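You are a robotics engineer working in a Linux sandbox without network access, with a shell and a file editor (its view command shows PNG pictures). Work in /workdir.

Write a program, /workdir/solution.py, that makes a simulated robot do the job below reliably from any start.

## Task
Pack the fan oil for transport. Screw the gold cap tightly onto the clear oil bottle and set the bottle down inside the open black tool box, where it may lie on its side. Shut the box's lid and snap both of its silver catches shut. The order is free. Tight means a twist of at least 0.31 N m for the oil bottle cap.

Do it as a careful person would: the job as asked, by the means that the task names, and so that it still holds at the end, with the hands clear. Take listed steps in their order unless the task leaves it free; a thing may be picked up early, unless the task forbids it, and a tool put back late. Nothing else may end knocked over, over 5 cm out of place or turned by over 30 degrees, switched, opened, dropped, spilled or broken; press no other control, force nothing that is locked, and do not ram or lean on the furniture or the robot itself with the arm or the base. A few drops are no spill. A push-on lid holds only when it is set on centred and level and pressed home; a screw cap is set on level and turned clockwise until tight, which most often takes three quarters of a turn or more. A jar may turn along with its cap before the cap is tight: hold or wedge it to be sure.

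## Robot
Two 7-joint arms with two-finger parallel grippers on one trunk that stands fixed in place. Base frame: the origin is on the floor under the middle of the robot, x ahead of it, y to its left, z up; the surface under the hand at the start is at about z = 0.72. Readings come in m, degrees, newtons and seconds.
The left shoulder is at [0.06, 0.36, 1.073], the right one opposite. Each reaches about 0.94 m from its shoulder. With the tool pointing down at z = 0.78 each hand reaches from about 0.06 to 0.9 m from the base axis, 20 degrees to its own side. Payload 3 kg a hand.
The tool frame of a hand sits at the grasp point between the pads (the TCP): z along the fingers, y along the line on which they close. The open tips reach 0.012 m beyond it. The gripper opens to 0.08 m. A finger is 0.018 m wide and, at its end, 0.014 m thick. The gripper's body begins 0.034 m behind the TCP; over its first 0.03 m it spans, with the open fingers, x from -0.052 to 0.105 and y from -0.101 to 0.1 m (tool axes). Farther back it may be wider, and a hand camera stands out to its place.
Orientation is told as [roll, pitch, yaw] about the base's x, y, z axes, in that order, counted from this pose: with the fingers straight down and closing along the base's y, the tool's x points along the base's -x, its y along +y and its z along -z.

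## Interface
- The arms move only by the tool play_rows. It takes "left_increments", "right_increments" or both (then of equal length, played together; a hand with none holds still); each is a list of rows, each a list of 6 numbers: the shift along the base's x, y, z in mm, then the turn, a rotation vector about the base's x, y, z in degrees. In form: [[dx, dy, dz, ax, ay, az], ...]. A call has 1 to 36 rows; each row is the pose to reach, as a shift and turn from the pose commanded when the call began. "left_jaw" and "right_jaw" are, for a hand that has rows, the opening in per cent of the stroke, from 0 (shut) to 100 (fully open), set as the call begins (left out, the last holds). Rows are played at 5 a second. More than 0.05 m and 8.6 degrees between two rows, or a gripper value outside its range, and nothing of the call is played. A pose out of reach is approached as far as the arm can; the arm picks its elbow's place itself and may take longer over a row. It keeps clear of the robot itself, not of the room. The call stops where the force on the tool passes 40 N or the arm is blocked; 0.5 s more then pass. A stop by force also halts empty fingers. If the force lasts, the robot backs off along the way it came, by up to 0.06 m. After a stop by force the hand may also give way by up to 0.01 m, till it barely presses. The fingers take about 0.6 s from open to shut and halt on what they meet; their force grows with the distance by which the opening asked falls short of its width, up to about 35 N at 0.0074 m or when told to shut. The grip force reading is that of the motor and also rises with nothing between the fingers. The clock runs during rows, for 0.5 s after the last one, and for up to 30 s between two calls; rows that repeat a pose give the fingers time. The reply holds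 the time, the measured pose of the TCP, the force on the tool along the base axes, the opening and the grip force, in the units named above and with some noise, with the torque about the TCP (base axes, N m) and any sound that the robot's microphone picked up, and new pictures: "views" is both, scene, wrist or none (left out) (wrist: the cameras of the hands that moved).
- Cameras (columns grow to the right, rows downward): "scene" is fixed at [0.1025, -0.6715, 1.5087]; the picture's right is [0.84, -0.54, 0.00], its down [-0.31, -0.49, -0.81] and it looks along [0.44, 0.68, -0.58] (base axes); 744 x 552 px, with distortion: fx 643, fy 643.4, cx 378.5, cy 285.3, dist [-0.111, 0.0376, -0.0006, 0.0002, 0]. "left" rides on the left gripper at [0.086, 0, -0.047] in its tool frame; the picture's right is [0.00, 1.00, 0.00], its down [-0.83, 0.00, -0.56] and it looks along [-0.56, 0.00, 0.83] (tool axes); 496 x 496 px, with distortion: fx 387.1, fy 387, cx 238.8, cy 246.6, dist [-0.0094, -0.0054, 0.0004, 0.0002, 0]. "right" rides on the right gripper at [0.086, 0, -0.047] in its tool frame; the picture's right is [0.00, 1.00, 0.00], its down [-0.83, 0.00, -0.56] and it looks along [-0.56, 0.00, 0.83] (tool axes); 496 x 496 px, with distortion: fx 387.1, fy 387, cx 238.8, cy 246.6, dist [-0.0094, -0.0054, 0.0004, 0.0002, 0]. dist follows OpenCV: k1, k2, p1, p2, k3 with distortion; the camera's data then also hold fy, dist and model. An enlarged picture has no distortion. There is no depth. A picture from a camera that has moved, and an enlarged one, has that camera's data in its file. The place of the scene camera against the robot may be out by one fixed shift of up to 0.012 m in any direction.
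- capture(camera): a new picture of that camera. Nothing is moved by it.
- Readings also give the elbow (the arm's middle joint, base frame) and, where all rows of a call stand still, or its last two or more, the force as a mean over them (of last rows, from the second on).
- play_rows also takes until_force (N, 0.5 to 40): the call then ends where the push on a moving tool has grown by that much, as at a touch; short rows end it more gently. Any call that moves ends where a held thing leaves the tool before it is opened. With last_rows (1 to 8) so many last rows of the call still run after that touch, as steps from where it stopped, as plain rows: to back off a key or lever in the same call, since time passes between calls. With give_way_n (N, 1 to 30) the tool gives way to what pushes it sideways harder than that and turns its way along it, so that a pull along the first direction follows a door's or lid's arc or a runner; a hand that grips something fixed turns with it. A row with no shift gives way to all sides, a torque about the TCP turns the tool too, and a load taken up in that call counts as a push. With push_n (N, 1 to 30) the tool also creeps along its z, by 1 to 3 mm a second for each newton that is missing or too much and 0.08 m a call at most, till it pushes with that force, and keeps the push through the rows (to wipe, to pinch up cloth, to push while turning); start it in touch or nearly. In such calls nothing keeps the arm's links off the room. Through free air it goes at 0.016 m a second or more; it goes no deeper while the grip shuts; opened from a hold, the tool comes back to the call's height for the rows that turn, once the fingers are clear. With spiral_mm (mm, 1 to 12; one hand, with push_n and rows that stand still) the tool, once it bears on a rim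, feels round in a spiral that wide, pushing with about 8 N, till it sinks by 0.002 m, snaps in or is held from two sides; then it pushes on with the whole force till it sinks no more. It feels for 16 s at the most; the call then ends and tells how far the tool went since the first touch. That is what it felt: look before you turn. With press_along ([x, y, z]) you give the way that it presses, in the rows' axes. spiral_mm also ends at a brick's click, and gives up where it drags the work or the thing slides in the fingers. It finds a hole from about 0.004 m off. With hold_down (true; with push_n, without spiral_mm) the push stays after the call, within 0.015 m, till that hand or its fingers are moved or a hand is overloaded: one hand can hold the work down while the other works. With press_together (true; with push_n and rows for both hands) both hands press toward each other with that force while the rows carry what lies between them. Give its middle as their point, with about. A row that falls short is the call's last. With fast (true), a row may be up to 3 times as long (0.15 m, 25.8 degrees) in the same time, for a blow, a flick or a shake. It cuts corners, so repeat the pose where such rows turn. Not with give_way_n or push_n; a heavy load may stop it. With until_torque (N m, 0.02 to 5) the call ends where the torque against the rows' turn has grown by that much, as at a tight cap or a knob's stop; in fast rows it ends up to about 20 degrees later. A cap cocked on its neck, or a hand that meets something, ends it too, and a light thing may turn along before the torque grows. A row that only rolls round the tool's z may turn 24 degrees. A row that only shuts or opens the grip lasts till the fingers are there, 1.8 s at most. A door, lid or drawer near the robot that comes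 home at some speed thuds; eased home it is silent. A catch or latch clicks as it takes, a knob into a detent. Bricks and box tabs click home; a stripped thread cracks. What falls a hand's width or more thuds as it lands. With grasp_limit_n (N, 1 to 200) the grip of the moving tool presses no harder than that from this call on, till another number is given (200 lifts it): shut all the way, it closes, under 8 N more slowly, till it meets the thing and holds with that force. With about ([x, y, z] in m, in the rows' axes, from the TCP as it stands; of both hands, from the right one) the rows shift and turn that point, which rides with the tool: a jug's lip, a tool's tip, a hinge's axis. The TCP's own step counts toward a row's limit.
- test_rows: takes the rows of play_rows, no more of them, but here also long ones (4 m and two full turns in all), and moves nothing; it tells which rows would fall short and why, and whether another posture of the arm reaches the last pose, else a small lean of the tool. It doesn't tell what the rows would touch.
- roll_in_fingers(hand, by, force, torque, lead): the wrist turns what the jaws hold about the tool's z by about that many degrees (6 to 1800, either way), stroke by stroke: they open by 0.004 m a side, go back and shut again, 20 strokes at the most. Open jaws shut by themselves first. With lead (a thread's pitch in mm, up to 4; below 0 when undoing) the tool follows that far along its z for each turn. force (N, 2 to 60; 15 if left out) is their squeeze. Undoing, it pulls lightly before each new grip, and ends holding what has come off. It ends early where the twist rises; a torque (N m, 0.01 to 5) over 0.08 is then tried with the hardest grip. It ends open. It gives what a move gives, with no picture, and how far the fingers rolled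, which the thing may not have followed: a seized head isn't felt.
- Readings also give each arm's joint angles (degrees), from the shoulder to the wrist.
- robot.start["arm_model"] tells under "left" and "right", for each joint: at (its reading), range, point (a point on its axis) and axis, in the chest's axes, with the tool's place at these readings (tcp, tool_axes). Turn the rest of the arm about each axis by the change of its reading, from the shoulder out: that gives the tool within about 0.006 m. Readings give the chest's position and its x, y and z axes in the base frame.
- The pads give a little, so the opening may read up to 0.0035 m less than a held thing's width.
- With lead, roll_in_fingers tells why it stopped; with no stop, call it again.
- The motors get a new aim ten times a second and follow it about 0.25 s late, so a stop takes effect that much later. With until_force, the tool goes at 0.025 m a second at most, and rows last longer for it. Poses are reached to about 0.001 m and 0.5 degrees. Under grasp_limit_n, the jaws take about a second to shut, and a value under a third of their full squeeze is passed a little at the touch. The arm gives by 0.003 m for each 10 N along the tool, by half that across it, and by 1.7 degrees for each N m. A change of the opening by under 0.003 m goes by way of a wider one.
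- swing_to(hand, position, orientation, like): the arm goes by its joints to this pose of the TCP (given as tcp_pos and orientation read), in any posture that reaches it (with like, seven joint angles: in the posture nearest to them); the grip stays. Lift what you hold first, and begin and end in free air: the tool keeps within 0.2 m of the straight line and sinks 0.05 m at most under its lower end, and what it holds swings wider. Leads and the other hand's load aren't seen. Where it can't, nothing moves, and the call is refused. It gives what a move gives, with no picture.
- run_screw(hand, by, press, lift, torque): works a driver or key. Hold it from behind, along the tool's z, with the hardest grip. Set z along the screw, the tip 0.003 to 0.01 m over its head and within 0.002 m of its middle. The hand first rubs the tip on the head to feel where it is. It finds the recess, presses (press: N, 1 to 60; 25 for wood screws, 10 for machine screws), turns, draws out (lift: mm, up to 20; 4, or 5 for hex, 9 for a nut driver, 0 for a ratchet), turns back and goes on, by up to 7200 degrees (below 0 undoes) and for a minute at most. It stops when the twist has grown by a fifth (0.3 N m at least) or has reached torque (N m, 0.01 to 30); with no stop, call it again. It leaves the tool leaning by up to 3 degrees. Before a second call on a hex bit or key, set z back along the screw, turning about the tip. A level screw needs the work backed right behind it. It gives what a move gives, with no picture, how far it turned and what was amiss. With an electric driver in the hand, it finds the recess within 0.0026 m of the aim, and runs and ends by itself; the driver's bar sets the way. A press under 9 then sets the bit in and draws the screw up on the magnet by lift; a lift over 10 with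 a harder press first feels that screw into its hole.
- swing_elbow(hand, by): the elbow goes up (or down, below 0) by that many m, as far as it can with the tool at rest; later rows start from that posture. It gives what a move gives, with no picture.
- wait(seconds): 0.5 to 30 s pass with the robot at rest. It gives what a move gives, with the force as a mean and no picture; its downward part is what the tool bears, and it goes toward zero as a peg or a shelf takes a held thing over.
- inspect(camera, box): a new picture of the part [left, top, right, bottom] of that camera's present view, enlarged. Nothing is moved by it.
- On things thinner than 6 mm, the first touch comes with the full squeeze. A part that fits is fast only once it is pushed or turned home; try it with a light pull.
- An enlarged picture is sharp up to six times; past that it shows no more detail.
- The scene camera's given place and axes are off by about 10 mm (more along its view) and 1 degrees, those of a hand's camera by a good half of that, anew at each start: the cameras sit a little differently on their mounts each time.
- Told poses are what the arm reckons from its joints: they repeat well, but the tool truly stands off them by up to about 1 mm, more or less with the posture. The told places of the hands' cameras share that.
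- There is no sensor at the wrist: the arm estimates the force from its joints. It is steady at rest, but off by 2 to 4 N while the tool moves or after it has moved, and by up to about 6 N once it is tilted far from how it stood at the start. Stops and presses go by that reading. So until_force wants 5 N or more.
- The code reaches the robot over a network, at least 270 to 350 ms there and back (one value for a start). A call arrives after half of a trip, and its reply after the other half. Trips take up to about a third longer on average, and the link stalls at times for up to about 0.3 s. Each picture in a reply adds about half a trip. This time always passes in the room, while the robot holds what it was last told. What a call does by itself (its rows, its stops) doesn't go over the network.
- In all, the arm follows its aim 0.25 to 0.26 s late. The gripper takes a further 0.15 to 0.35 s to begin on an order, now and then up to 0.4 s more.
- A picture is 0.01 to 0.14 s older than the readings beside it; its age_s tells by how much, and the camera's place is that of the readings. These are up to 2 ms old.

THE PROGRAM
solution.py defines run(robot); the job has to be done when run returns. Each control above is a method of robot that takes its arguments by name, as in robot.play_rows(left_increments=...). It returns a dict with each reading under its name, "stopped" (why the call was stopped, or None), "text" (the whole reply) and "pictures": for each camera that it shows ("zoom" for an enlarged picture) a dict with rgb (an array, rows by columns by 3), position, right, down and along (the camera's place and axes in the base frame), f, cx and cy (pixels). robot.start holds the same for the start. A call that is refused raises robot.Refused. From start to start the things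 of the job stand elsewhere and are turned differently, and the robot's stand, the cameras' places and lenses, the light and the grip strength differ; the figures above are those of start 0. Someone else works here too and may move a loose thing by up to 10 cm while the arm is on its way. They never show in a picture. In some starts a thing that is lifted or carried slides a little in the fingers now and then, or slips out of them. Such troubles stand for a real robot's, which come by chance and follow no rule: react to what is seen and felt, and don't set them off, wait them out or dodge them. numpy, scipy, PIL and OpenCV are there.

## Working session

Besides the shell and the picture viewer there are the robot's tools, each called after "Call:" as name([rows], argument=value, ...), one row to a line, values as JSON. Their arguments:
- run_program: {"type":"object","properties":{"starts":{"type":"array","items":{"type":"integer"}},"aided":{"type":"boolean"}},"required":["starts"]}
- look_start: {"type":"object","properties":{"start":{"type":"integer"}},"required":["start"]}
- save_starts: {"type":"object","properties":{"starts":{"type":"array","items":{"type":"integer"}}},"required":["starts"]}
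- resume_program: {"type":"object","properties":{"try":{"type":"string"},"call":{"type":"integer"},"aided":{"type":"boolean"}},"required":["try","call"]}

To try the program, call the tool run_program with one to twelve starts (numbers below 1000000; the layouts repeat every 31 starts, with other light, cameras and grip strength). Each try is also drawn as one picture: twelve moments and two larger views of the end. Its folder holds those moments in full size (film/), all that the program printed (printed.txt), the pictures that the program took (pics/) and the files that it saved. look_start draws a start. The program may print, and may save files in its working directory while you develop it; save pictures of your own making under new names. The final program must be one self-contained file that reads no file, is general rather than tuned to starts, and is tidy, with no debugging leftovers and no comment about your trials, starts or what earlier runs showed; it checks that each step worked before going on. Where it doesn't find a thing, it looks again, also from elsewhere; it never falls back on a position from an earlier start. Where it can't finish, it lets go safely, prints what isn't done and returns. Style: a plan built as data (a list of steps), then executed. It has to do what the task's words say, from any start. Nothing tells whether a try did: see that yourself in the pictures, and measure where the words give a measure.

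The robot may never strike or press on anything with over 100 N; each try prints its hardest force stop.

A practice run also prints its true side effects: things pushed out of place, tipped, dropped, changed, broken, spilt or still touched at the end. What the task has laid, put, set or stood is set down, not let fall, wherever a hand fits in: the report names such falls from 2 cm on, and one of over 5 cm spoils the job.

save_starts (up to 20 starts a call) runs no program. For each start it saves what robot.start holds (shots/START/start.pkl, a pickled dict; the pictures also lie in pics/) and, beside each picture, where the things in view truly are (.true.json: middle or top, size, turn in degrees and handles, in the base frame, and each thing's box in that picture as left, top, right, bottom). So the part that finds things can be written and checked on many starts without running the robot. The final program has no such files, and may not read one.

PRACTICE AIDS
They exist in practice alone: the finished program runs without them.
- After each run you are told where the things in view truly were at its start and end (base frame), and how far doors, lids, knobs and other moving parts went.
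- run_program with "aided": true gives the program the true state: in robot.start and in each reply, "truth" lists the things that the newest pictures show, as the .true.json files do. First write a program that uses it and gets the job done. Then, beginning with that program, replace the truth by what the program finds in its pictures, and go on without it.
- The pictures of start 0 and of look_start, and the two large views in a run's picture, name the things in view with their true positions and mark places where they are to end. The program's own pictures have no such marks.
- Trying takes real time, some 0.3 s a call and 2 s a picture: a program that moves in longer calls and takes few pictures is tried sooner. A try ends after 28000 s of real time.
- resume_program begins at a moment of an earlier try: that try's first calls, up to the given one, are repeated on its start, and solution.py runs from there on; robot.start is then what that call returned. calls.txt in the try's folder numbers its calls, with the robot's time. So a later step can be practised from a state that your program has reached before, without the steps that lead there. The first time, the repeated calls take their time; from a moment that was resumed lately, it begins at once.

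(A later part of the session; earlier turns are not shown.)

```bash
cd /workdir && cat src/f_job.py
```

```text
# ---------------------------------------------------------------- what is known

CAPPED = "the cap is set on the bottle"
SCREWED = "the cap is screwed down"
TIGHT = "the cap is tight"
STOWED = "the bottle is in the box"
SHUT = "the lid is shut"
SNAPPED = ("the left catch is shut", "the right catch is shut")

UNSEEN = Block(ORIGIN, (0.25, -2, 0), (2, 2, 1.08))     # all that may stand on the table
CAMERA_PLACE, CAMERA_AXIS = np.array([0.086, 0, -0.047]), np.array([-0.56, 0, 0.83])


class Job:
    """The two hands, what they have found out, and what they have done."""

    def __init__(self, robot):
        self.hands = self.left, self.right = [Hand(robot, name) for name in HANDS]
        self.done = set()
        self.surveys = 0
        self.views = []             # of the last survey
        self.on_table = []          # places where things were seen to stand
        self.box = None
        self.bottle = None          # its foot and axis, while it is out of the hands
        self.cap = None             # its middle and axis, while it lies loose

    def mark(self, fact, true):
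        self.done = self.done | {fact} if true else self.done - {fact}

    def other(self, hand):
        return self.right if hand is self.left else self.left

    def fixtures(self, ground=SMALL_THINGS):
        return [*FIXTURES, ground, *(self.box.blocks() if self.box else [UNSEEN])]

    def room(self, hand, ground=SMALL_THINGS, bottle=True):
        """What the hand's arm has to keep clear of."""
        other = self.other(hand)
        blocks = self.fixtures(ground) + other.arm.blocks(other.posture, other.parts)
        return blocks + [bottle_block(self.bottle)] if bottle and self.bottle else blocks

    def astray(self, place):
        """How far a place lies outside the part of the table that is known to be there."""
        known = cv2.convexHull(np.array(self.on_table, np.float32)[:, :2].copy())
        return max(-cv2.pointPolygonTest(known, place[:2].tolist(), True), 0.0)

    def free_spots(self):
        """Places on the table where the bottle can be stood, each with a cost for how cramped it is."""
        places = grid(TABLE_AREA, 0.01) + above((0, 0), 0)
        free = free_room(self.views, self.box, places + 0.005 * UP, 0.01)
        for place, room in zip(places[::2, ::2].reshape(-1, 3), free[::2, ::2].ravel()):
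            if room > 0.035 and self.astray(place) < 0.04:
                gap = clearance(self.box.blocks(), place + np.outer([0.1, 0.2, 0.3], UP), 0)
                if gap > 0.035:
                    yield place, ramp(gap, 0.16, 0.03) + ramp(room, 0.08, 0) + self.astray(place) / 0.03

    def park(self, *hands):
        for hand in hands:
            if np.abs(hand.posture - hand.home).max() > 3:
                hand.travel(hand.home, self.room(hand))

    def lanes(self, hand, goal):
        """For each of a few heights, the best clear way for the tool's load to a goal, with its cost."""
        start, room = hand.pose, self.room(hand)
        hanging = start.p[2] - start.to_base(hand.load.frame.p)[2]
        corners = self.box.frame.to_base([[x, y, 0] for x in (-0.25, 0.25) for y in (-0.2, 0.08, 0.26)])
        for level in {max(TABLE_Z + hanging + height, goal[2]) for height in (0.06, 0.15, 0.19, 0.37)}:
            lanes = []
            for first, second in itertools.product([start.p, *corners], [goal, *corners]):
                places = np.array([(x, y, level) for x, y, _ in (start.p, first, second, goal)])
                length = np.linalg.norm(np.diff(places, axis=0), axis=1).sum()
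                lanes.append((places, 10 * (level - hanging - TABLE_Z) * (0.2 + length)
                              + 10 * max(map(self.astray, places))))
            for places, cost in sorted(lanes, key=itemgetter(1)):
                points = np.vstack(np.linspace(places[:-1], places[1:], 25))
                tools = Pose(points, np.tile(start.R, (len(points), 1, 1)))
                if tool_clearance(room, tools, [hand.load]).min() > 0.015:
                    yield np.array([start.p, *places, goal]), cost
                    break

    def approach(self, hand, move):
        """Takes the hand to the beginning of a move, and gives the move's way.

        A load is carried slowly, as low as it can be, and over the table.
        """
        require(move, f"the {hand.name} hand can't get there")
        goal = move.way[0]
        if hand.load:
            options = [Option(turning_along(places, hand.pose.R, goal.R, turns), cost + abs(turns))
                       for places, cost in self.lanes(hand, goal.p) for turns in (-1, 0, 1)]
            carry = hand.plan(options, self.room(hand, TABLE), onward=True)
            note("carry", len(options), carry and (carry.cost, max(pose.p[2] for pose in carry.way), np.round(carry.last - move.first)))
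            if carry:
                hand.go(*carry.way[1:])
                note("carried", np.round(hand.posture - move.first))
                if hand.plan([Option(move.way)], move.room, onward=True):
                    return move.way
        hand.travel(move.first, self.room(hand))
        return move.way

    def look_at(self, hand, point, distance, sides=(-60, 60)):
        """Views of a point from as many of these sides as the hand can reach."""
        views = []
        for side in sides:
            options = []
            for yaw, lean in itertools.product((-40, -20, 0, 20, 40), (0, 15)):
                R = pointing_down(side + yaw, lean)
                eye = point - distance * R @ CAMERA_AXIS
                if not behind(self.box.lid_blocks()[:1], eye, point):
                    options.append(Option([Pose(eye - R @ CAMERA_PLACE, R)], abs(yaw) / 100))
            move = hand.plan(options, self.room(hand))
            if move:
                self.approach(hand, move)
                views.append(hand.look())
        return views


# ---------------------------------------------------------------- steps: looking

SURVEY = ((0.50, 0.45, -65, 0), (0.56, 0.22, 0, 28), (0.50, 0.02, 60, 0), (0.37, 0.22, 0, 0))
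SURVEY_SHIFTS = ((0, 0, 0), (0.06, 0.08, -25), (0.03, -0.08, 25))


def survey(job):
    """Looks over the table with both hand cameras, each time from somewhat different places."""
    ahead, aside, turned = SURVEY_SHIFTS[job.surveys % len(SURVEY_SHIFTS)]
    job.views, job.surveys = [], job.surveys + 1
    for hand in job.hands:
        views = [hand.look()]
        for x, y, yaw, lean in SURVEY:
            pose = Pose(np.array([x + ahead, hand.side * (y + aside) - 0.03, 1.24]),
                        pointing_down(hand.side * (yaw + turned), lean))
            job.approach(hand, hand.plan([Option([pose])], job.room(hand)))
            views.append(hand.look())
        job.park(hand)
        if not hand.mount.any():
            hand.mount = calibrate(views)
        job.views += [view.remounted(hand.mount) for view in views]


def locate_box(job, views):
    fits = [refind_box(views, replace(job.box, lid=lid)) for lid in (0, LID_OPEN)] if job.box else [find_box(views)]
    box, share = max(fits, key=itemgetter(1))
    note("box", box, [fit[1] for fit in fits])
    require(share > 0.42, "the tool box isn't seen")
    job.box = box
    job.on_table += list(box.frame.to_base([[x, y, 0] for x in (-0.18, 0.18) for y in (-0.09, 0.09)]))
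    job.mark(SHUT, box.lid == 0)


def find_things(job):
    survey(job)
    locate_box(job, job.views)
    job.bottle = job.cap = None
    if SHUT in job.done:
        return
    middle, gold = find_cap(job.views, job.box)
    place, pale = find_bottle(job.views, job.box)
    note("found", middle, gold, place, pale)
    require(gold > 0.45, "the cap isn't seen")
    high = middle[2] > TABLE_Z + CAP_ON_BOTTLE - 0.015
    loose = not high and pale > 0.6
    job.mark(CAPPED, not loose)
    job.mark(STOWED, TIGHT in job.done and job.box.holds(middle))
    if loose:
        job.done -= {SCREWED, TIGHT, STOWED}
        job.bottle, job.cap = along(above(place, 0), UP), along(above(middle, CAP_HEIGHT / 2), UP)
    elif high:
        job.bottle = job.box.standing(middle)
    elif STOWED not in job.done:
        job.look_at(job.left if middle[1] > 0 else job.right, middle, 0.28)
        raise Trouble("the bottle is lying")
    job.on_table += [thing.p for thing in (job.bottle, job.cap) if thing]


def sight(job, hand, spot, middle, heights=(0.07,)):
    """Takes a close look at a thing from two sides, and gives its middle.

    The camera's error turns with the tool, so the two sights together are free of it.
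    """
    for _ in range(3):
        options = [Option([Pose(middle + height * UP, pointing_down(yaw + part * swing)) for part in (0, 1)],
                          60 / abs(swing) + 10 * height)
                   for yaw in YAWS for swing in (-130, -70, 70, 130) for height in heights]
        sights = []
        for pose in job.approach(hand, hand.plan(options, job.room(hand))):
            hand.go(pose)
            view = hand.look()
            middle = spot(view, job.box, middle)
            require(middle is not None, "it is no longer there")
            if level_distance(middle, pose.p) > 0.012:
                break
            sights.append((middle, view.tool.R))
        else:
            (first, first_axes), (middle, axes) = sights
            error = np.linalg.solve((first_axes - axes)[:2, :2], (first - middle)[:2])
            note("bias", error, middle - axes[:, :2] @ error)
            if np.linalg.norm(error) < 0.007:
                return middle - axes[:, :2] @ error
    raise Trouble("the sights don't agree")


def sight_capped_bottle(job, hand):
    """Gives the middle of the cap on the standing bottle."""
    job.park(job.other(hand))
    middle = sight(job, hand, spot_cap, job.bottle.p + CAP_ON_BOTTLE * UP, (0.07, 0.13, 0.2))
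    job.bottle = job.box.standing(middle)
    return middle


def look_at_box(job):
    job.park(job.left)
    views = job.look_at(job.right, job.box.frame.to_base([0, 0, 0.19]), 0.42)
    locate_box(job, views)
    return views


# ---------------------------------------------------------------- steps: the cap

def take(job, hand, options, room, radius=CAP_RADIUS):
    """Goes down the first leg of the best option and shuts the fingers on a round thing. Gives the way."""
    hand.grip(CAP_OPENING)
    way = over, grip, *_ = job.approach(hand, hand.plan(options, room))
    hand.go(grip.shifted(0.03 * unit(over.p - grip.p)))
    require(not hand.touch(grip), "the fingers met something")
    hand.settle(grip)
    hand.grip(0)
    note("take", hand.pose.p - grip.p, hand.width)
    require(hand.holds(radius), "the fingers missed")
    return way


def make_room_at_cap(job):
    """Where the open bottle stands too close to the cap for a hand, it is moved aside just over the table."""
    if level_distance(job.bottle.p, job.cap.p) > 0.08:
        return
    hand = job.left
    foot = above(sight(job, hand, spot_ring, above(job.bottle.p, RING_HEIGHT)), 0)
    spots = [(place, cost + 10 * level_distance(place, foot)) for place, cost in job.free_spots()
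             if level_distance(place, job.cap.p) > 0.1 and (place - foot) @ (foot - job.cap.p) > 0]
    require(spots, "there is no free place for the bottle")
    spot, _ = min(spots, key=itemgetter(1))
    stops = [above(place, NECK_GRIP + rise) for place, rise in (
        (foot, 0.05), (foot, 0), (foot, 0.005), (spot, 0.005), (spot, -0.004), (spot, 0.05))]
    options = [Option([Pose(stop, pointing_down(yaw)) for stop in stops]) for yaw in YAWS]
    _, _, lifted, moved, down, clear = take(job, hand, options, job.room(hand, bottle=False), NECK_RADIUS)
    hand.go(lifted, moved, step=0.008)
    require(hand.holds(NECK_RADIUS) and hand.touch(down), "the bottle didn't come along")
    hand.release(clear)
    job.bottle = job.box.standing(spot)


def pick_cap(job):
    hand = job.left
    hand.grip(CAP_OPENING)
    middle = sight(job, hand, spot_cap, job.cap.p, (0.07, 0.11, 0.15))
    grips = [(Pose(middle + CAP_GRIP * UP, pointing_down(yaw, lean)), lean)
             for yaw in YAWS for lean in (-20, -10, 0, 12, 24, 34)]
    take(job, hand, [Option([grip.shifted(0.06 * UP), grip], abs(lean) / 40) for grip, lean in grips],
         job.room(hand, TABLE))
    tool = hand.taken_at = hand.pose
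    hand.load, job.cap = cap_block(along(tool.from_base(middle) * [1, 0, 1], UP @ tool.R)), None
    hand.look()


def feel_for_neck(hand, seat):
    """Dabs the held cap down wherever the neck most likely is, until it goes over the neck."""
    places = grid(around(seat.p, 0.005), 0.0002) + seat.p * UP
    likely = np.exp(-np.linalg.norm(places - seat.p, axis=-1) / 0.0015)
    for _ in range(30):
        place, _ = best_of(places, ndimage.uniform_filter(likely, 7))
        hand.settle(Pose(place + 0.025 * UP, seat.R), within=0.0006)
        hand.play([hand.pose.shifted(-0.033 * UP)], step=0.003, until_force=6)
        note("seat", hand.pose.p - seat.p)
        if hand.pose.p[2] - seat.p[2] < 0.009:
            return hand.pose.p[2] - seat.p[2] > -0.005
        likely *= ramp(level_distance(places, hand.pose.p), 0.0005, 0.0011)
        hand.play([hand.pose.shifted(0.006 * UP)])
    return False


def set_cap_on(job):
    hand = job.left
    ring = sight(job, hand, spot_ring, above(job.bottle.p, RING_HEIGHT))
    job.bottle = job.box.standing(ring)
    held = hand.load.frame
    lean = np.degrees(np.arctan2(held.R[0, 2], -held.R[2, 2]))
    seats = [Pose(above(ring, THREAD_HEIGHT + CAP_HEIGHT / 2) - R @ held.p, R)
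             for R in (pointing_down(yaw, lean) for yaw in YAWS)]
    options = [Option([seat.shifted(0.045 * UP), seat]) for seat in seats]
    over, seat = job.approach(hand, hand.plan(options, job.room(hand, bottle=False), CAP_OPENING))
    hand.look()
    require(feel_for_neck(hand, seat), "the cap didn't go over the neck")
    hand.grip(CAP_OPENING)
    hand.go(over)
    job.done.add(CAPPED)


def screw_cap_down(job):
    """Turns the cap, pressing lightly, through the three quarters of a turn that its thread takes."""
    hand, turned = job.left, 0
    while turned < 270:
        place = sight_capped_bottle(job, hand) + 0.008 * UP
        options = [option for size in (280, 140, 95, 60) for option in strokes(place, size, 0.04)]
        _, start, halfway, *_ = take(job, hand, options, job.room(hand, bottle=False))
        half = turn_between(start.R, halfway.R)[2]
        for _ in range(2):
            hand.play([hand.pose._replace(R=turn(UP, half) @ hand.pose.R)], push_n=8)
            note("stroke", half, hand.pose.p - start.p)
        hand.release(hand.pose.shifted(0.05 * UP), ease=0.0025)
        turned -= 2 * half
    job.done.add(SCREWED)


# ---------------------------------------------------------------- steps: the bottle

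def pick_bottle(job, hand):
    middle = sight_capped_bottle(job, hand)
    options = [Option([Pose(middle + (CAP_GRIP + rise) * UP, pointing_down(yaw)) for rise in (0.05, 0)])
               for yaw in YAWS]
    take(job, hand, options, job.room(hand, bottle=False))
    hand.taken_at = hand.pose
    hand.load, job.bottle = bottle_block(along([0, 0, CAP_ON_BOTTLE + CAP_GRIP], -UP)), None
    hand.look()


def set_down(job, hand, options):
    """Lowers the load along the best of the options until it bears, and lets go. Gives its pose."""
    over, down = job.approach(hand, hand.plan(options, job.room(hand, TABLE), CAP_OPENING))
    hand.look()
    hand.go(down.shifted(0.03 * UP))
    require(hand.touch(down.shifted(-0.012 * UP)), "nothing bears the load")
    note("down", hand.pose.p - down.p)
    thing = hand.pose @ hand.load.frame
    hand.release(down.shifted(0.06 * UP))
    hand.look()
    return thing


def stand_bottle(job, hand, spots, rise):
    """Stands the held bottle on the best of these (place, cost) spots, coming from rise over it."""
    options = [Option([Pose(spot - R @ hand.load.frame.p + height * UP, R) for height in (rise, 0)], cost)
               for spot, cost in sorted(spots, key=itemgetter(1))[:16] for R in map(pointing_down, YAWS)]
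    job.bottle = job.box.standing(set_down(job, hand, options).p)


def bring_bottle_near(job):
    """Where the right hand can't well get at the bottle, the left one stands it where it can."""
    def in_reach(place):
        move = job.right.plan(strokes(place + (CAP_ON_BOTTLE + CAP_GRIP) * UP, 70, 0.07), job.fixtures())
        return move and move.cost < 1.9

    if in_reach(job.bottle.p):
        return
    shoulder = job.right.arm.points[0]
    spots = sorted(((place, cost + ramp(level_distance(place, shoulder), 0.68, 0.8))
                    for place, cost in job.free_spots() if level_distance(place, shoulder) < 0.77), key=itemgetter(1))
    spots = list(itertools.islice((spot for spot in spots if in_reach(spot[0])), 4))
    require(spots, "there is no free place for the bottle between the hands")
    pick_bottle(job, job.left)
    stand_bottle(job, job.left, spots, 0.06)


def plan_tightening(job):
    """Moves for the left hand to hold the hanging bottle and for the right one to turn its cap."""
    left, right, plans = job.left, job.right, []
    here = right.pose.p
    places = [above(place, height) for place in grid(around(here, 0.21), 0.07).reshape(-1, 3)
              for height in (0.17, 0.26)]
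    costs = [3 * np.linalg.norm(place - here) + 5 * (place - here)[2] + 10 * job.astray(place) for place in places]
    fixed = job.fixtures()
    for cost, place in sorted(zip(costs, places), key=itemgetter(0)):
        hold = left.plan([Option([level_grip(place - back * heading(yaw), yaw) for back in (0.11, 0)])
                          for yaw in YAWS], fixed, JAW_STROKE)
        twist = hold and right.plan(strokes(place + (CAP_ON_BOTTLE + CAP_GRIP - BODY_GRIP) * UP, TWIST_STROKE),
                                    fixed + left.arm.blocks(hold.last, GRIPPER), CAP_OPENING)
        if twist:
            plans.append((hold.cost + twist.cost + cost, hold, twist))
        if len(plans) > 5:
            break
    require(plans, "there is no room for both hands at the bottle")
    note("tighten plans", [plan[0] for plan in plans])
    return min(plans, key=itemgetter(0))[1:]


def twist_cap(hand, start):
    """Turns the cap bit by bit until it is well tight. Gives the most twist that both arms felt twice running."""
    twists, felt = [], 0.0
    for angle in range(0, TWIST_STROKE + 1, 6):
        hand.play([Pose(start.p, turn(UP, -angle) @ start.R)] * 4)
        twists.append((hand.reply["right_ft_torque"][2] - hand.reply["left_ft_torque"][2]) / 2)
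        felt = max(felt, min(twists[-2:]) - twists[0])
        if felt > 1.45 * TIGHT_TORQUE:
            break
    note("twists", np.round(np.array(twists) - twists[0], 2))
    hand.play([Pose(start.p, turn(UP, 2) @ hand.pose.R)] * 2)
    return felt


def tighten_cap(job):
    left, right = job.hands
    hold, twist = plan_tightening(job)
    start, *_ = job.approach(right, twist)
    left.grip(JAW_STROKE)
    back, grip = job.approach(left, hold)
    left.look()
    right.go(start)
    right.look()
    left.go(grip)
    left.grip(0)
    require(left.holds(BOTTLE_RADIUS), "the left hand missed the bottle")
    for _ in range(8):
        felt = twist_cap(right, start)
        if felt > 1.15 * TIGHT_TORQUE:
            print(f"The cap took a twist of {felt:.2f} N m.")
            job.done.add(TIGHT)
            break
        bottle = right.load
        right.grip(0.036)
        right.go(start, angle=20)
        right.grip(0)
        right.load = bottle
    left.grip(JAW_STROKE)
    left.go(back)
    left.look()
    job.park(left)
    require(TIGHT in job.done, "the cap doesn't get tight")


def stow_bottle(job):
    floor = job.box.frame.to_base(grid(((-0.19, 0.19), (-0.094, 0.094)), 0.004) + BOX_FLOOR * UP)
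    free = free_room(job.views, job.box, floor + 0.004 * UP, 0.004)
    peaks = (free > 0.028) & (free == ndimage.maximum_filter(free, 7))
    spots = [(spot, (0.045 - room) / 0.03 + np.linalg.norm(spot - job.right.pose.p))
             for spot, room in zip(floor[peaks], free[peaks])]
    require(spots, "there is no free place in the box")
    stand_bottle(job, job.right, spots, BOX_HEIGHT + 0.025)
    middle, gold = find_cap([job.right.look(), *look_at_box(job)], job.box)
    note("stowed", job.box.frame.from_base(job.bottle.p), job.box.frame.from_base(middle), gold)
    require(gold > 0.45 and job.box.holds(middle), "the bottle isn't seen in the box")
    job.done.add(STOWED)


# ---------------------------------------------------------------- steps: the box

def best_hand(job, options, opening, moving):
    """Brings up the hand that does one of the options best once the other is parked. Gives it and its way."""
    plans = []
    for hand in job.hands:
        other = job.other(hand)
        room = [*FIXTURES, SMALL_THINGS, *other.arm.blocks(other.home, other.parts)]
        move = hand.plan(options, room, opening, moving=moving)
        if move:
            plans.append((move.cost, hand, move))
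    require(plans, "neither hand can get there")
    note("hands", [(plan[1].name, plan[0]) for plan in plans])
    _, hand, move = min(plans, key=itemgetter(0))
    job.park(job.other(hand))
    hand.grip(opening)
    return hand, job.approach(hand, move)


def shut_lid(job):
    angles = np.linspace(LID_OPEN, 10, 17)
    moving = [replace(job.box, lid=angle).blocks() for angle in (angles[0], *angles, angles[-1])]
    hand, way = best_hand(job, lid_ways(job.box, angles), JAW_STROKE, moving)
    hand.look()
    hand.go(way[1], step=0.012)
    hand.go(*way[2:-1], angle=5)
    hand.look()
    hand.go(way[-1], step=0.006)
    job.box = replace(job.box, lid=0)
    look_at_box(job)
    require(SHUT in job.done, "the lid is still open")


def snap_catch(job, index):
    solid = [job.box.body_block(), *job.box.lid_blocks()]
    for depth in (0.014, 0.011):
        options = catch_ways(job.box.catch_frame(CATCH_PLACES[index]), depth)
        hand, way = best_hand(job, options, 0, [solid] * len(options[0].way))
        hand.look()
        hand.go(way[1])
        hand.play(way[2:], step=0.005)
        heard = hand.reply.get("heard")
        note("catch", heard, hand.reply["stopped"])
        hand.look()
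        if "click" in str(heard):
            return job.done.add(SNAPPED[index])
    raise Trouble("the catch didn't click")


def free_hands(job):
    """Puts back what the hands hold, and takes them clear."""
    for hand in job.hands:
        with contextlib.suppress(Trouble):
            hand.play([hand.pose])
        if hand.load:
            set_down(job, hand, [Option([hand.taken_at.shifted(0.06 * UP), hand.taken_at])])
        elif hand.pose.p[2] < UNSEEN.high[2]:
            hand.grip(min(hand.width + 0.024, JAW_STROKE))
            hand.play([hand.pose.shifted(-0.07 * hand.pose.R[:, 2])], step=0.01)
        job.park(hand)


# ---------------------------------------------------------------- the plan

class Step(NamedTuple):
    name: str
    action: Callable
    serves: str = ""        # the step is left out once this holds


PLAN = [
    Step("free the hands", free_hands),
    Step("find the things", find_things),
    Step("make room for a hand at the cap", make_room_at_cap, CAPPED),
    Step("pick up the cap", pick_cap, CAPPED),
    Step("set the cap on the bottle", set_cap_on, CAPPED),
    Step("screw the cap down", screw_cap_down, SCREWED),
    Step("bring the bottle near the right hand", bring_bottle_near, STOWED),
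    Step("pick up the bottle", lambda job: pick_bottle(job, job.right), STOWED),
    Step("tighten the cap", tighten_cap, TIGHT),
    Step("stand the bottle in the box", stow_bottle, STOWED),
    Step("shut the lid", shut_lid, SHUT),
    Step("snap the left catch", partial(snap_catch, index=0), SNAPPED[0]),
    Step("snap the right catch", partial(snap_catch, index=1), SNAPPED[1]),
    Step("check the box", look_at_box),
    Step("take the hands clear", free_hands),
]
TRIES = 2


def run(robot):
    """Takes the steps in turn. After a trouble it begins again, leaving out what is done."""
    job, steps, troubles = Job(robot), list(PLAN), []
    while steps:
        step = steps.pop(0)
        try:
            if step.serves not in job.done:
                note("STEP", step.name)
                step.action(job)
        except (Trouble, robot.Refused) as trouble:
            print(f"Couldn't {step.name}: {trouble}")
            note("TROUBLE", trouble)
            troubles.append(step)
            steps = list(PLAN) if troubles.count(step) < TRIES else []
            for hand in job.hands:
                hand.variety = 0.3 * troubles.count(step)
```

```bash
cd /workdir && cat build.sh dev/wrap.py dev/ed.py dev/out.sh dev/looks.py dev/fake.py
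```

```text
#!/bin/bash
# dev build: ./build.sh ; final build: ./build.sh final
cd /workdir
if [ "$1" = final ]; then cat src/[a-z]_*.py | grep -v '^ *note(' > solution.py; else cat src/[a-z]_*.py dev/wrap.py > solution.py; fi
python3 -c "import ast;ast.parse(open('solution.py').read())" && wc -l solution.py; python3 -m pyflakes solution.py 2>/dev/null


# ---- development recorder (not part of the final program)
import pickle as _pickle, sys as _sys, time as _time, traceback as _tb
np.set_printoptions(precision=4, suppress=True, linewidth=200)
_log, _state = [], {"step": "", "t": 0.0}


def _fmt(x):
    if isinstance(x, (float, np.floating)): return f"{x:.4g}"
    if isinstance(x, ToolBox): return f"Box({x.x:.4f},{x.y:.4f},{x.yaw:.1f},{x.lid})"
    if isinstance(x, (list, tuple)): return "[" + ",".join(map(_fmt, x)) + "]"
    return str(x)


def note(*a):
    if str(a[0]) == "STEP": _state["step"] = a[1]
    print(f"{_state['t']:6.1f}", *map(_fmt, a), file=_state["out"], flush=True)


def truth(reply):
    return " ".join(f"{t['name'][-6:]}{t['centre']}y{t.get('yaw')}t{t.get('tilt')}" for t in reply.get("truth") or [] if t["name"].startswith("oil bottle")) + \
           " ".join(f" {t['name'][:1]}{t['name'][-3:]}={t['now']}" for t in reply.get("truth") or [] if "tool box" in t["name"] and "now" in t)


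def yaws(robot):
    if not robot.start.get("truth"): return ""
    T = {t["name"]: t for t in robot.capture(camera="right").get("truth") or []}
    try: return (T["oil bottle cap"]["yaw"] - T["oil bottle"]["yaw"]) % 360
    except Exception: return "?"


class _Recorder:
    def __init__(self, robot):
        self._robot, self.start, self.Refused, self.last, self.n = robot, robot.start, robot.Refused, None, 0

    def __getattr__(self, name):
        def call(**k):
            self.n += 1
            r = self.last = getattr(self._robot, name)(**k)
            _state["t"] = r.get("time", _state["t"])
            if r.get("stopped") or r.get("heard"): note("  !", self.n, str(r.get("stopped"))[11:75], r.get("heard") or "")
            if name == "swing_to":
                d = np.abs(np.array(r[k["hand"] + "_joint angles"]) - k["like"]).max()
                if d > 5: note("  ! posture off", self.n, d, np.round(k["like"]), r[k["hand"] + "_joint angles"])
            if "out of reach" in r.get("text", ""): note("  ! reach", self.n, k.get("hand", ""))
            return r
        return call


_look, _run = Hand.look, run


def _logged_look(self):
    view = _look(self)
    picture = dict(view.picture, rgb=cv2.imencode(".png", view.rgb)[1])
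    _log.append(dict(step=_state["step"], t=_state["t"], hand=self.name, picture=picture, tool=tuple(view.tool), width=view.width,
                     mount=self.mount.copy(), truth=self.robot.last.get("truth"), call=self.robot.n))
    note("  look", len(_log) - 1, "call", self.robot.n, self.name[0], view.tool.p, view.width, truth(self.robot.last))
    return view


Hand.look = _logged_look


def run(robot):
    _state["out"] = open("out.txt", "w")
    try:
        _run(_Recorder(robot))
    except Exception as e:
        _tb.print_exc(file=_state["out"]); print("FAILED in", _state["step"], repr(e))
    note("END cpu", _time.process_time())
    _pickle.dump(_log, open("looks.pkl", "wb"))
def sub(p,a,b,n=1):
    p='/workdir/src/'+p; s=open(p).read(); assert a in s,(p,a); open(p,'w').write(s.replace(a,b,n))
def cut(p,a,b,new):
    p='/workdir/src/'+p; s=open(p).read(); i=s.index(a); j=s.index(b,i) if b else len(s); open(p,'w').write(s[:i]+new+s[j:])
#!/bin/bash
# out.sh RUN_DIR [from-pattern]
grep -E "^ *[0-9]+\.[0-9] |Error|Trouble" /workdir/runs/$1/out.txt | grep -v -E "look [0-9] " | sed -E 's/ ?(tlid=105.0|[rl]tch=60.1)//g; s/ +/ /g' | awk -v p="${2:-.}" '$0~p{f=1} f' | cut -c1-${3:-190}
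from load import *; S=load('f'); from mont import mont
np.set_printoptions(precision=4,suppress=True,linewidth=200)
def looks(run):
    out=[]
    for r in pickle.load(open(f'/workdir/runs/{run}/looks.pkl','rb')):
        v=S.View(dict(r['picture'],rgb=cv2.imdecode(r['picture']['rgb'],1)),S.Pose(*r['tool']),r['width'],r['mount'])
        v.step,v.hand,v.mount,v.call=r['step'],r['hand'],r['mount'],r['call']; v.T={}
        for t in r['truth'] or []: v.T.setdefault(t['name'],{}).update(t)
        out.append(v)
    return out
def crop(v,p,hulls=(),r=40,k=5,img=None):
    c=v.project(np.array(p)); M=np.array([[k,0,r*k-c[0]*k],[0,k,r*k-c[1]*k]])
    im=cv2.warpAffine(v.rgb[:,:,::-1] if img is None else img,M,(int(2*r*k),int(2*r*k)),flags=cv2.INTER_CUBIC)
    for hh in hulls:
        q=(v.project(hh)-c)*k+r*k
        cv2.polylines(im,[cv2.convexHull(q.astype(np.float32)).round().astype(int)],True,(0,255,0),1)
    return im
def draw(v,hulls=()):
    im=v.rgb[:,:,::-1].copy()
    for hh in hulls: cv2.polylines(im,[cv2.convexHull(v.project(hh).astype(np.float32)).round().astype(int)],True,(0,255,0),1)
    return im
"""Kinematic stand-in: checks planning and control flow only (vision replaced by the truth)."""
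import os; os.environ['OMP_NUM_THREADS']=os.environ['OPENBLAS_NUM_THREADS']='1'
import glob,sys,types,pickle,time,io,contextlib,traceback
import numpy as np
from layouts import L
from dataclasses import replace
from scipy.spatial.transform import Rotation as Rot
import warnings; warnings.simplefilter('ignore')
S=types.ModuleType('_sol'); sys.modules['_sol']=S
src=''.join(open(f).read() for f in sorted(glob.glob('/workdir/src/[a-z]_*.py'))); fn=f'/tmp/_fake{os.getpid()}.py'; open(fn,'w').write(src)
exec(compile(src,fn,'exec'),S.__dict__)
np.set_printoptions(precision=3,suppress=True,linewidth=200)
class Fake:
    class Refused(Exception): pass
    def __init__(s,n):
        s.start=pickle.load(open(f'/workdir/shots/{n}/start.pkl','rb')); T=L[n]; b=T['tool box']; c=b.get('top',b.get('centre'))
        s.box=S.ToolBox(c[0],c[1],b['yaw']); s.bottle=S.along(S.above(T['oil bottle']['centre'],0),S.UP)
        s.cap=S.along(S.above(T.get('oil bottle cap',{}).get('centre',(0.57,0.27)),0.012),S.UP); s.on=False
        if n==19: s.cap=s.cap.shifted([-0.05,0.05,0])
        s.arm={h:S.Arm(s.start,h) for h in S.HANDS}
        for h,a in s.arm.items(): a.low,a.high=np.array(s.start['arm_model'][h]['range'],float).T
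        s.q={h:np.array(s.start[h+'_joint angles']) for h in S.HANDS}; s.w={h:0.08 for h in S.HANDS}; s.held=None; s.n=0; s.hi=0; s.swung=0
    def tool(s,h): return s.arm[h].forward(s.q[h][None])[0].rows(0)
    def reply(s,**k):
        r=dict(stopped=None,text='',time=0); s.n+=1
        for h in S.HANDS:
            t=s.tool(h); r.update({h+'_tcp_pos':t.p,h+'_orientation':Rot.from_matrix(t.R@S.FINGERS_DOWN).as_euler('xyz',degrees=True),h+'_width':s.w[h],h+'_joint angles':s.q[h],h+'_ft_force':[0,0,0],h+'_ft_torque':[0,0,0.2*s.n*(h=='right')]})
        r.update(k); return r
    def follow(s):
        if s.held:
            s.cap=s.tool(s.held[0])@s.held[1]
            if s.on: s.bottle=s.cap.shifted(-0.125*s.cap.R[:,2]); s.hi=max(s.hi,s.bottle.p[2]-0.72)
    def swing_to(s,hand,position,orientation,like):
        s.q[hand]=np.array(like); s.follow(); s.swung+=bool(s.held and s.held[0]==hand); return s.reply()
    def wait(s,seconds): return s.reply()
    def play_rows(s,until_force=None,**k):
        h='left' if 'left_increments' in k else 'right'; t=s.tool(h)
        if h+'_jaw' in k:
            s.w[h]=k[h+'_jaw']*0.0008
            if s.w[h]==0:
                if np.linalg.norm(t.p-s.cap.p)<0.014: s.w[h]=0.024; s.held=h,S.Pose(t.from_base(s.cap.p),t.R.T@s.cap.R)
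                elif S.bottle_block(s.bottle).distance(t.p)<0: s.w[h]=0.038 if s.on else 0.02
            elif s.held and s.held[0]==h:
                s.held=None
                if s.cap.p[2]>0.83: s.on=True; s.cap=s.bottle.shifted(0.125*S.UP)
        for row in k[h+'_increments']:
            g=S.Pose(t.p+np.array(row[:3])/1000-0.0015*S.UP*('push_n' in k),Rot.from_rotvec(row[3:],degrees=True).as_matrix()@t.R); z=s.cap.p[2]
            s.q[h]=s.arm[h].solve(S.Pose(g.p[None],g.R[None]),s.q[h][None],5)[0][0]; s.follow()
            if s.w[h]==0.02:
                s.bottle=S.along(S.above(g.p,0),S.UP)
                if until_force: return s.reply(stopped='force')
            if until_force and s.held and row[2]<0:
                low=(0.845+0.004*s.box.holds(s.cap.p) if s.cap.R[2,2]>0.7 else 0.7395) if s.on else 0.8475 if np.linalg.norm((s.cap.p-s.bottle.p)[:2])<0.01 else 0.732
                if s.cap.p[2]<low:
                    g=g.shifted((low-s.cap.p[2])*S.UP); s.q[h]=s.arm[h].solve(S.Pose(g.p[None],g.R[None]),s.q[h][None],5)[0][0]; s.follow()
                    return s.reply(stopped='force')
        if s.w[h]>0.07 and not s.held and s.box.lid_blocks()[0].distance(t.p)<0.01: s.box=replace(s.box,lid=0)
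        return s.reply(heard='click' if s.w[h]==0 else None)
def trial(n,setup=None,verbose=False):
    R=Fake(n); notes=[]
    if setup: setup(R)
    S.note=lambda *a:notes.append(a)
    S.Hand.look=lambda self:types.SimpleNamespace(tool=self.pose,remounted=lambda m:None)
    S.calibrate=lambda v:np.ones(6)*1e-9
    S.find_box=lambda v:(R.box,1); S.refind_box=lambda v,b:(R.box,1)
    S.find_cap=lambda v,b:(R.cap.p,1); S.find_bottle=lambda v,b,*a:(R.bottle.p*[1,1,0],float(R.bottle.R[2,2]>0.9))
    S.spot_cap=lambda v,b,m:np.r_[R.cap.p[:2],m[2]]; S.spot_ring=lambda v,b,m:S.above(R.bottle.p,0.11)
    def free(views,box,pts,step):
        if step<0.005: return 0.04-np.min([np.linalg.norm((box.frame.from_base(pts)-[x,y,0])[...,:2],axis=-1) for x,y in((0,-0.06),(-0.02,0.05))],0)
        return np.minimum(np.linalg.norm((pts-R.bottle.p)[...,:2],axis=-1)-0.03,0.07)
    S.free_room=free
    if 'patch' in globals(): patch(R)
    out=io.StringIO(); t=time.time()
    with contextlib.redirect_stdout(out):
        try: S.run(R)
        except Exception: print(traceback.format_exc()[-900:])
    msg=[l for l in out.getvalue().splitlines() if not l.startswith('The cap took')]
    f=lambda k:[a for a in notes if a[0]==k]
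    print(n,'calls',R.n,'cpu %.0f'%(time.time()-t),'hi %.2f'%R.hi,'swung',R.swung,'carry',[round(float(a[2][0]),1) if a[2] else None for a in f('carry')],*msg,flush=True)
    if verbose:
        for a in notes: print('   ',*a)
if __name__=='__main__':
    for n in sys.argv[1:]:
        if n!='-v': trial(int(n),verbose='-v' in sys.argv)
```

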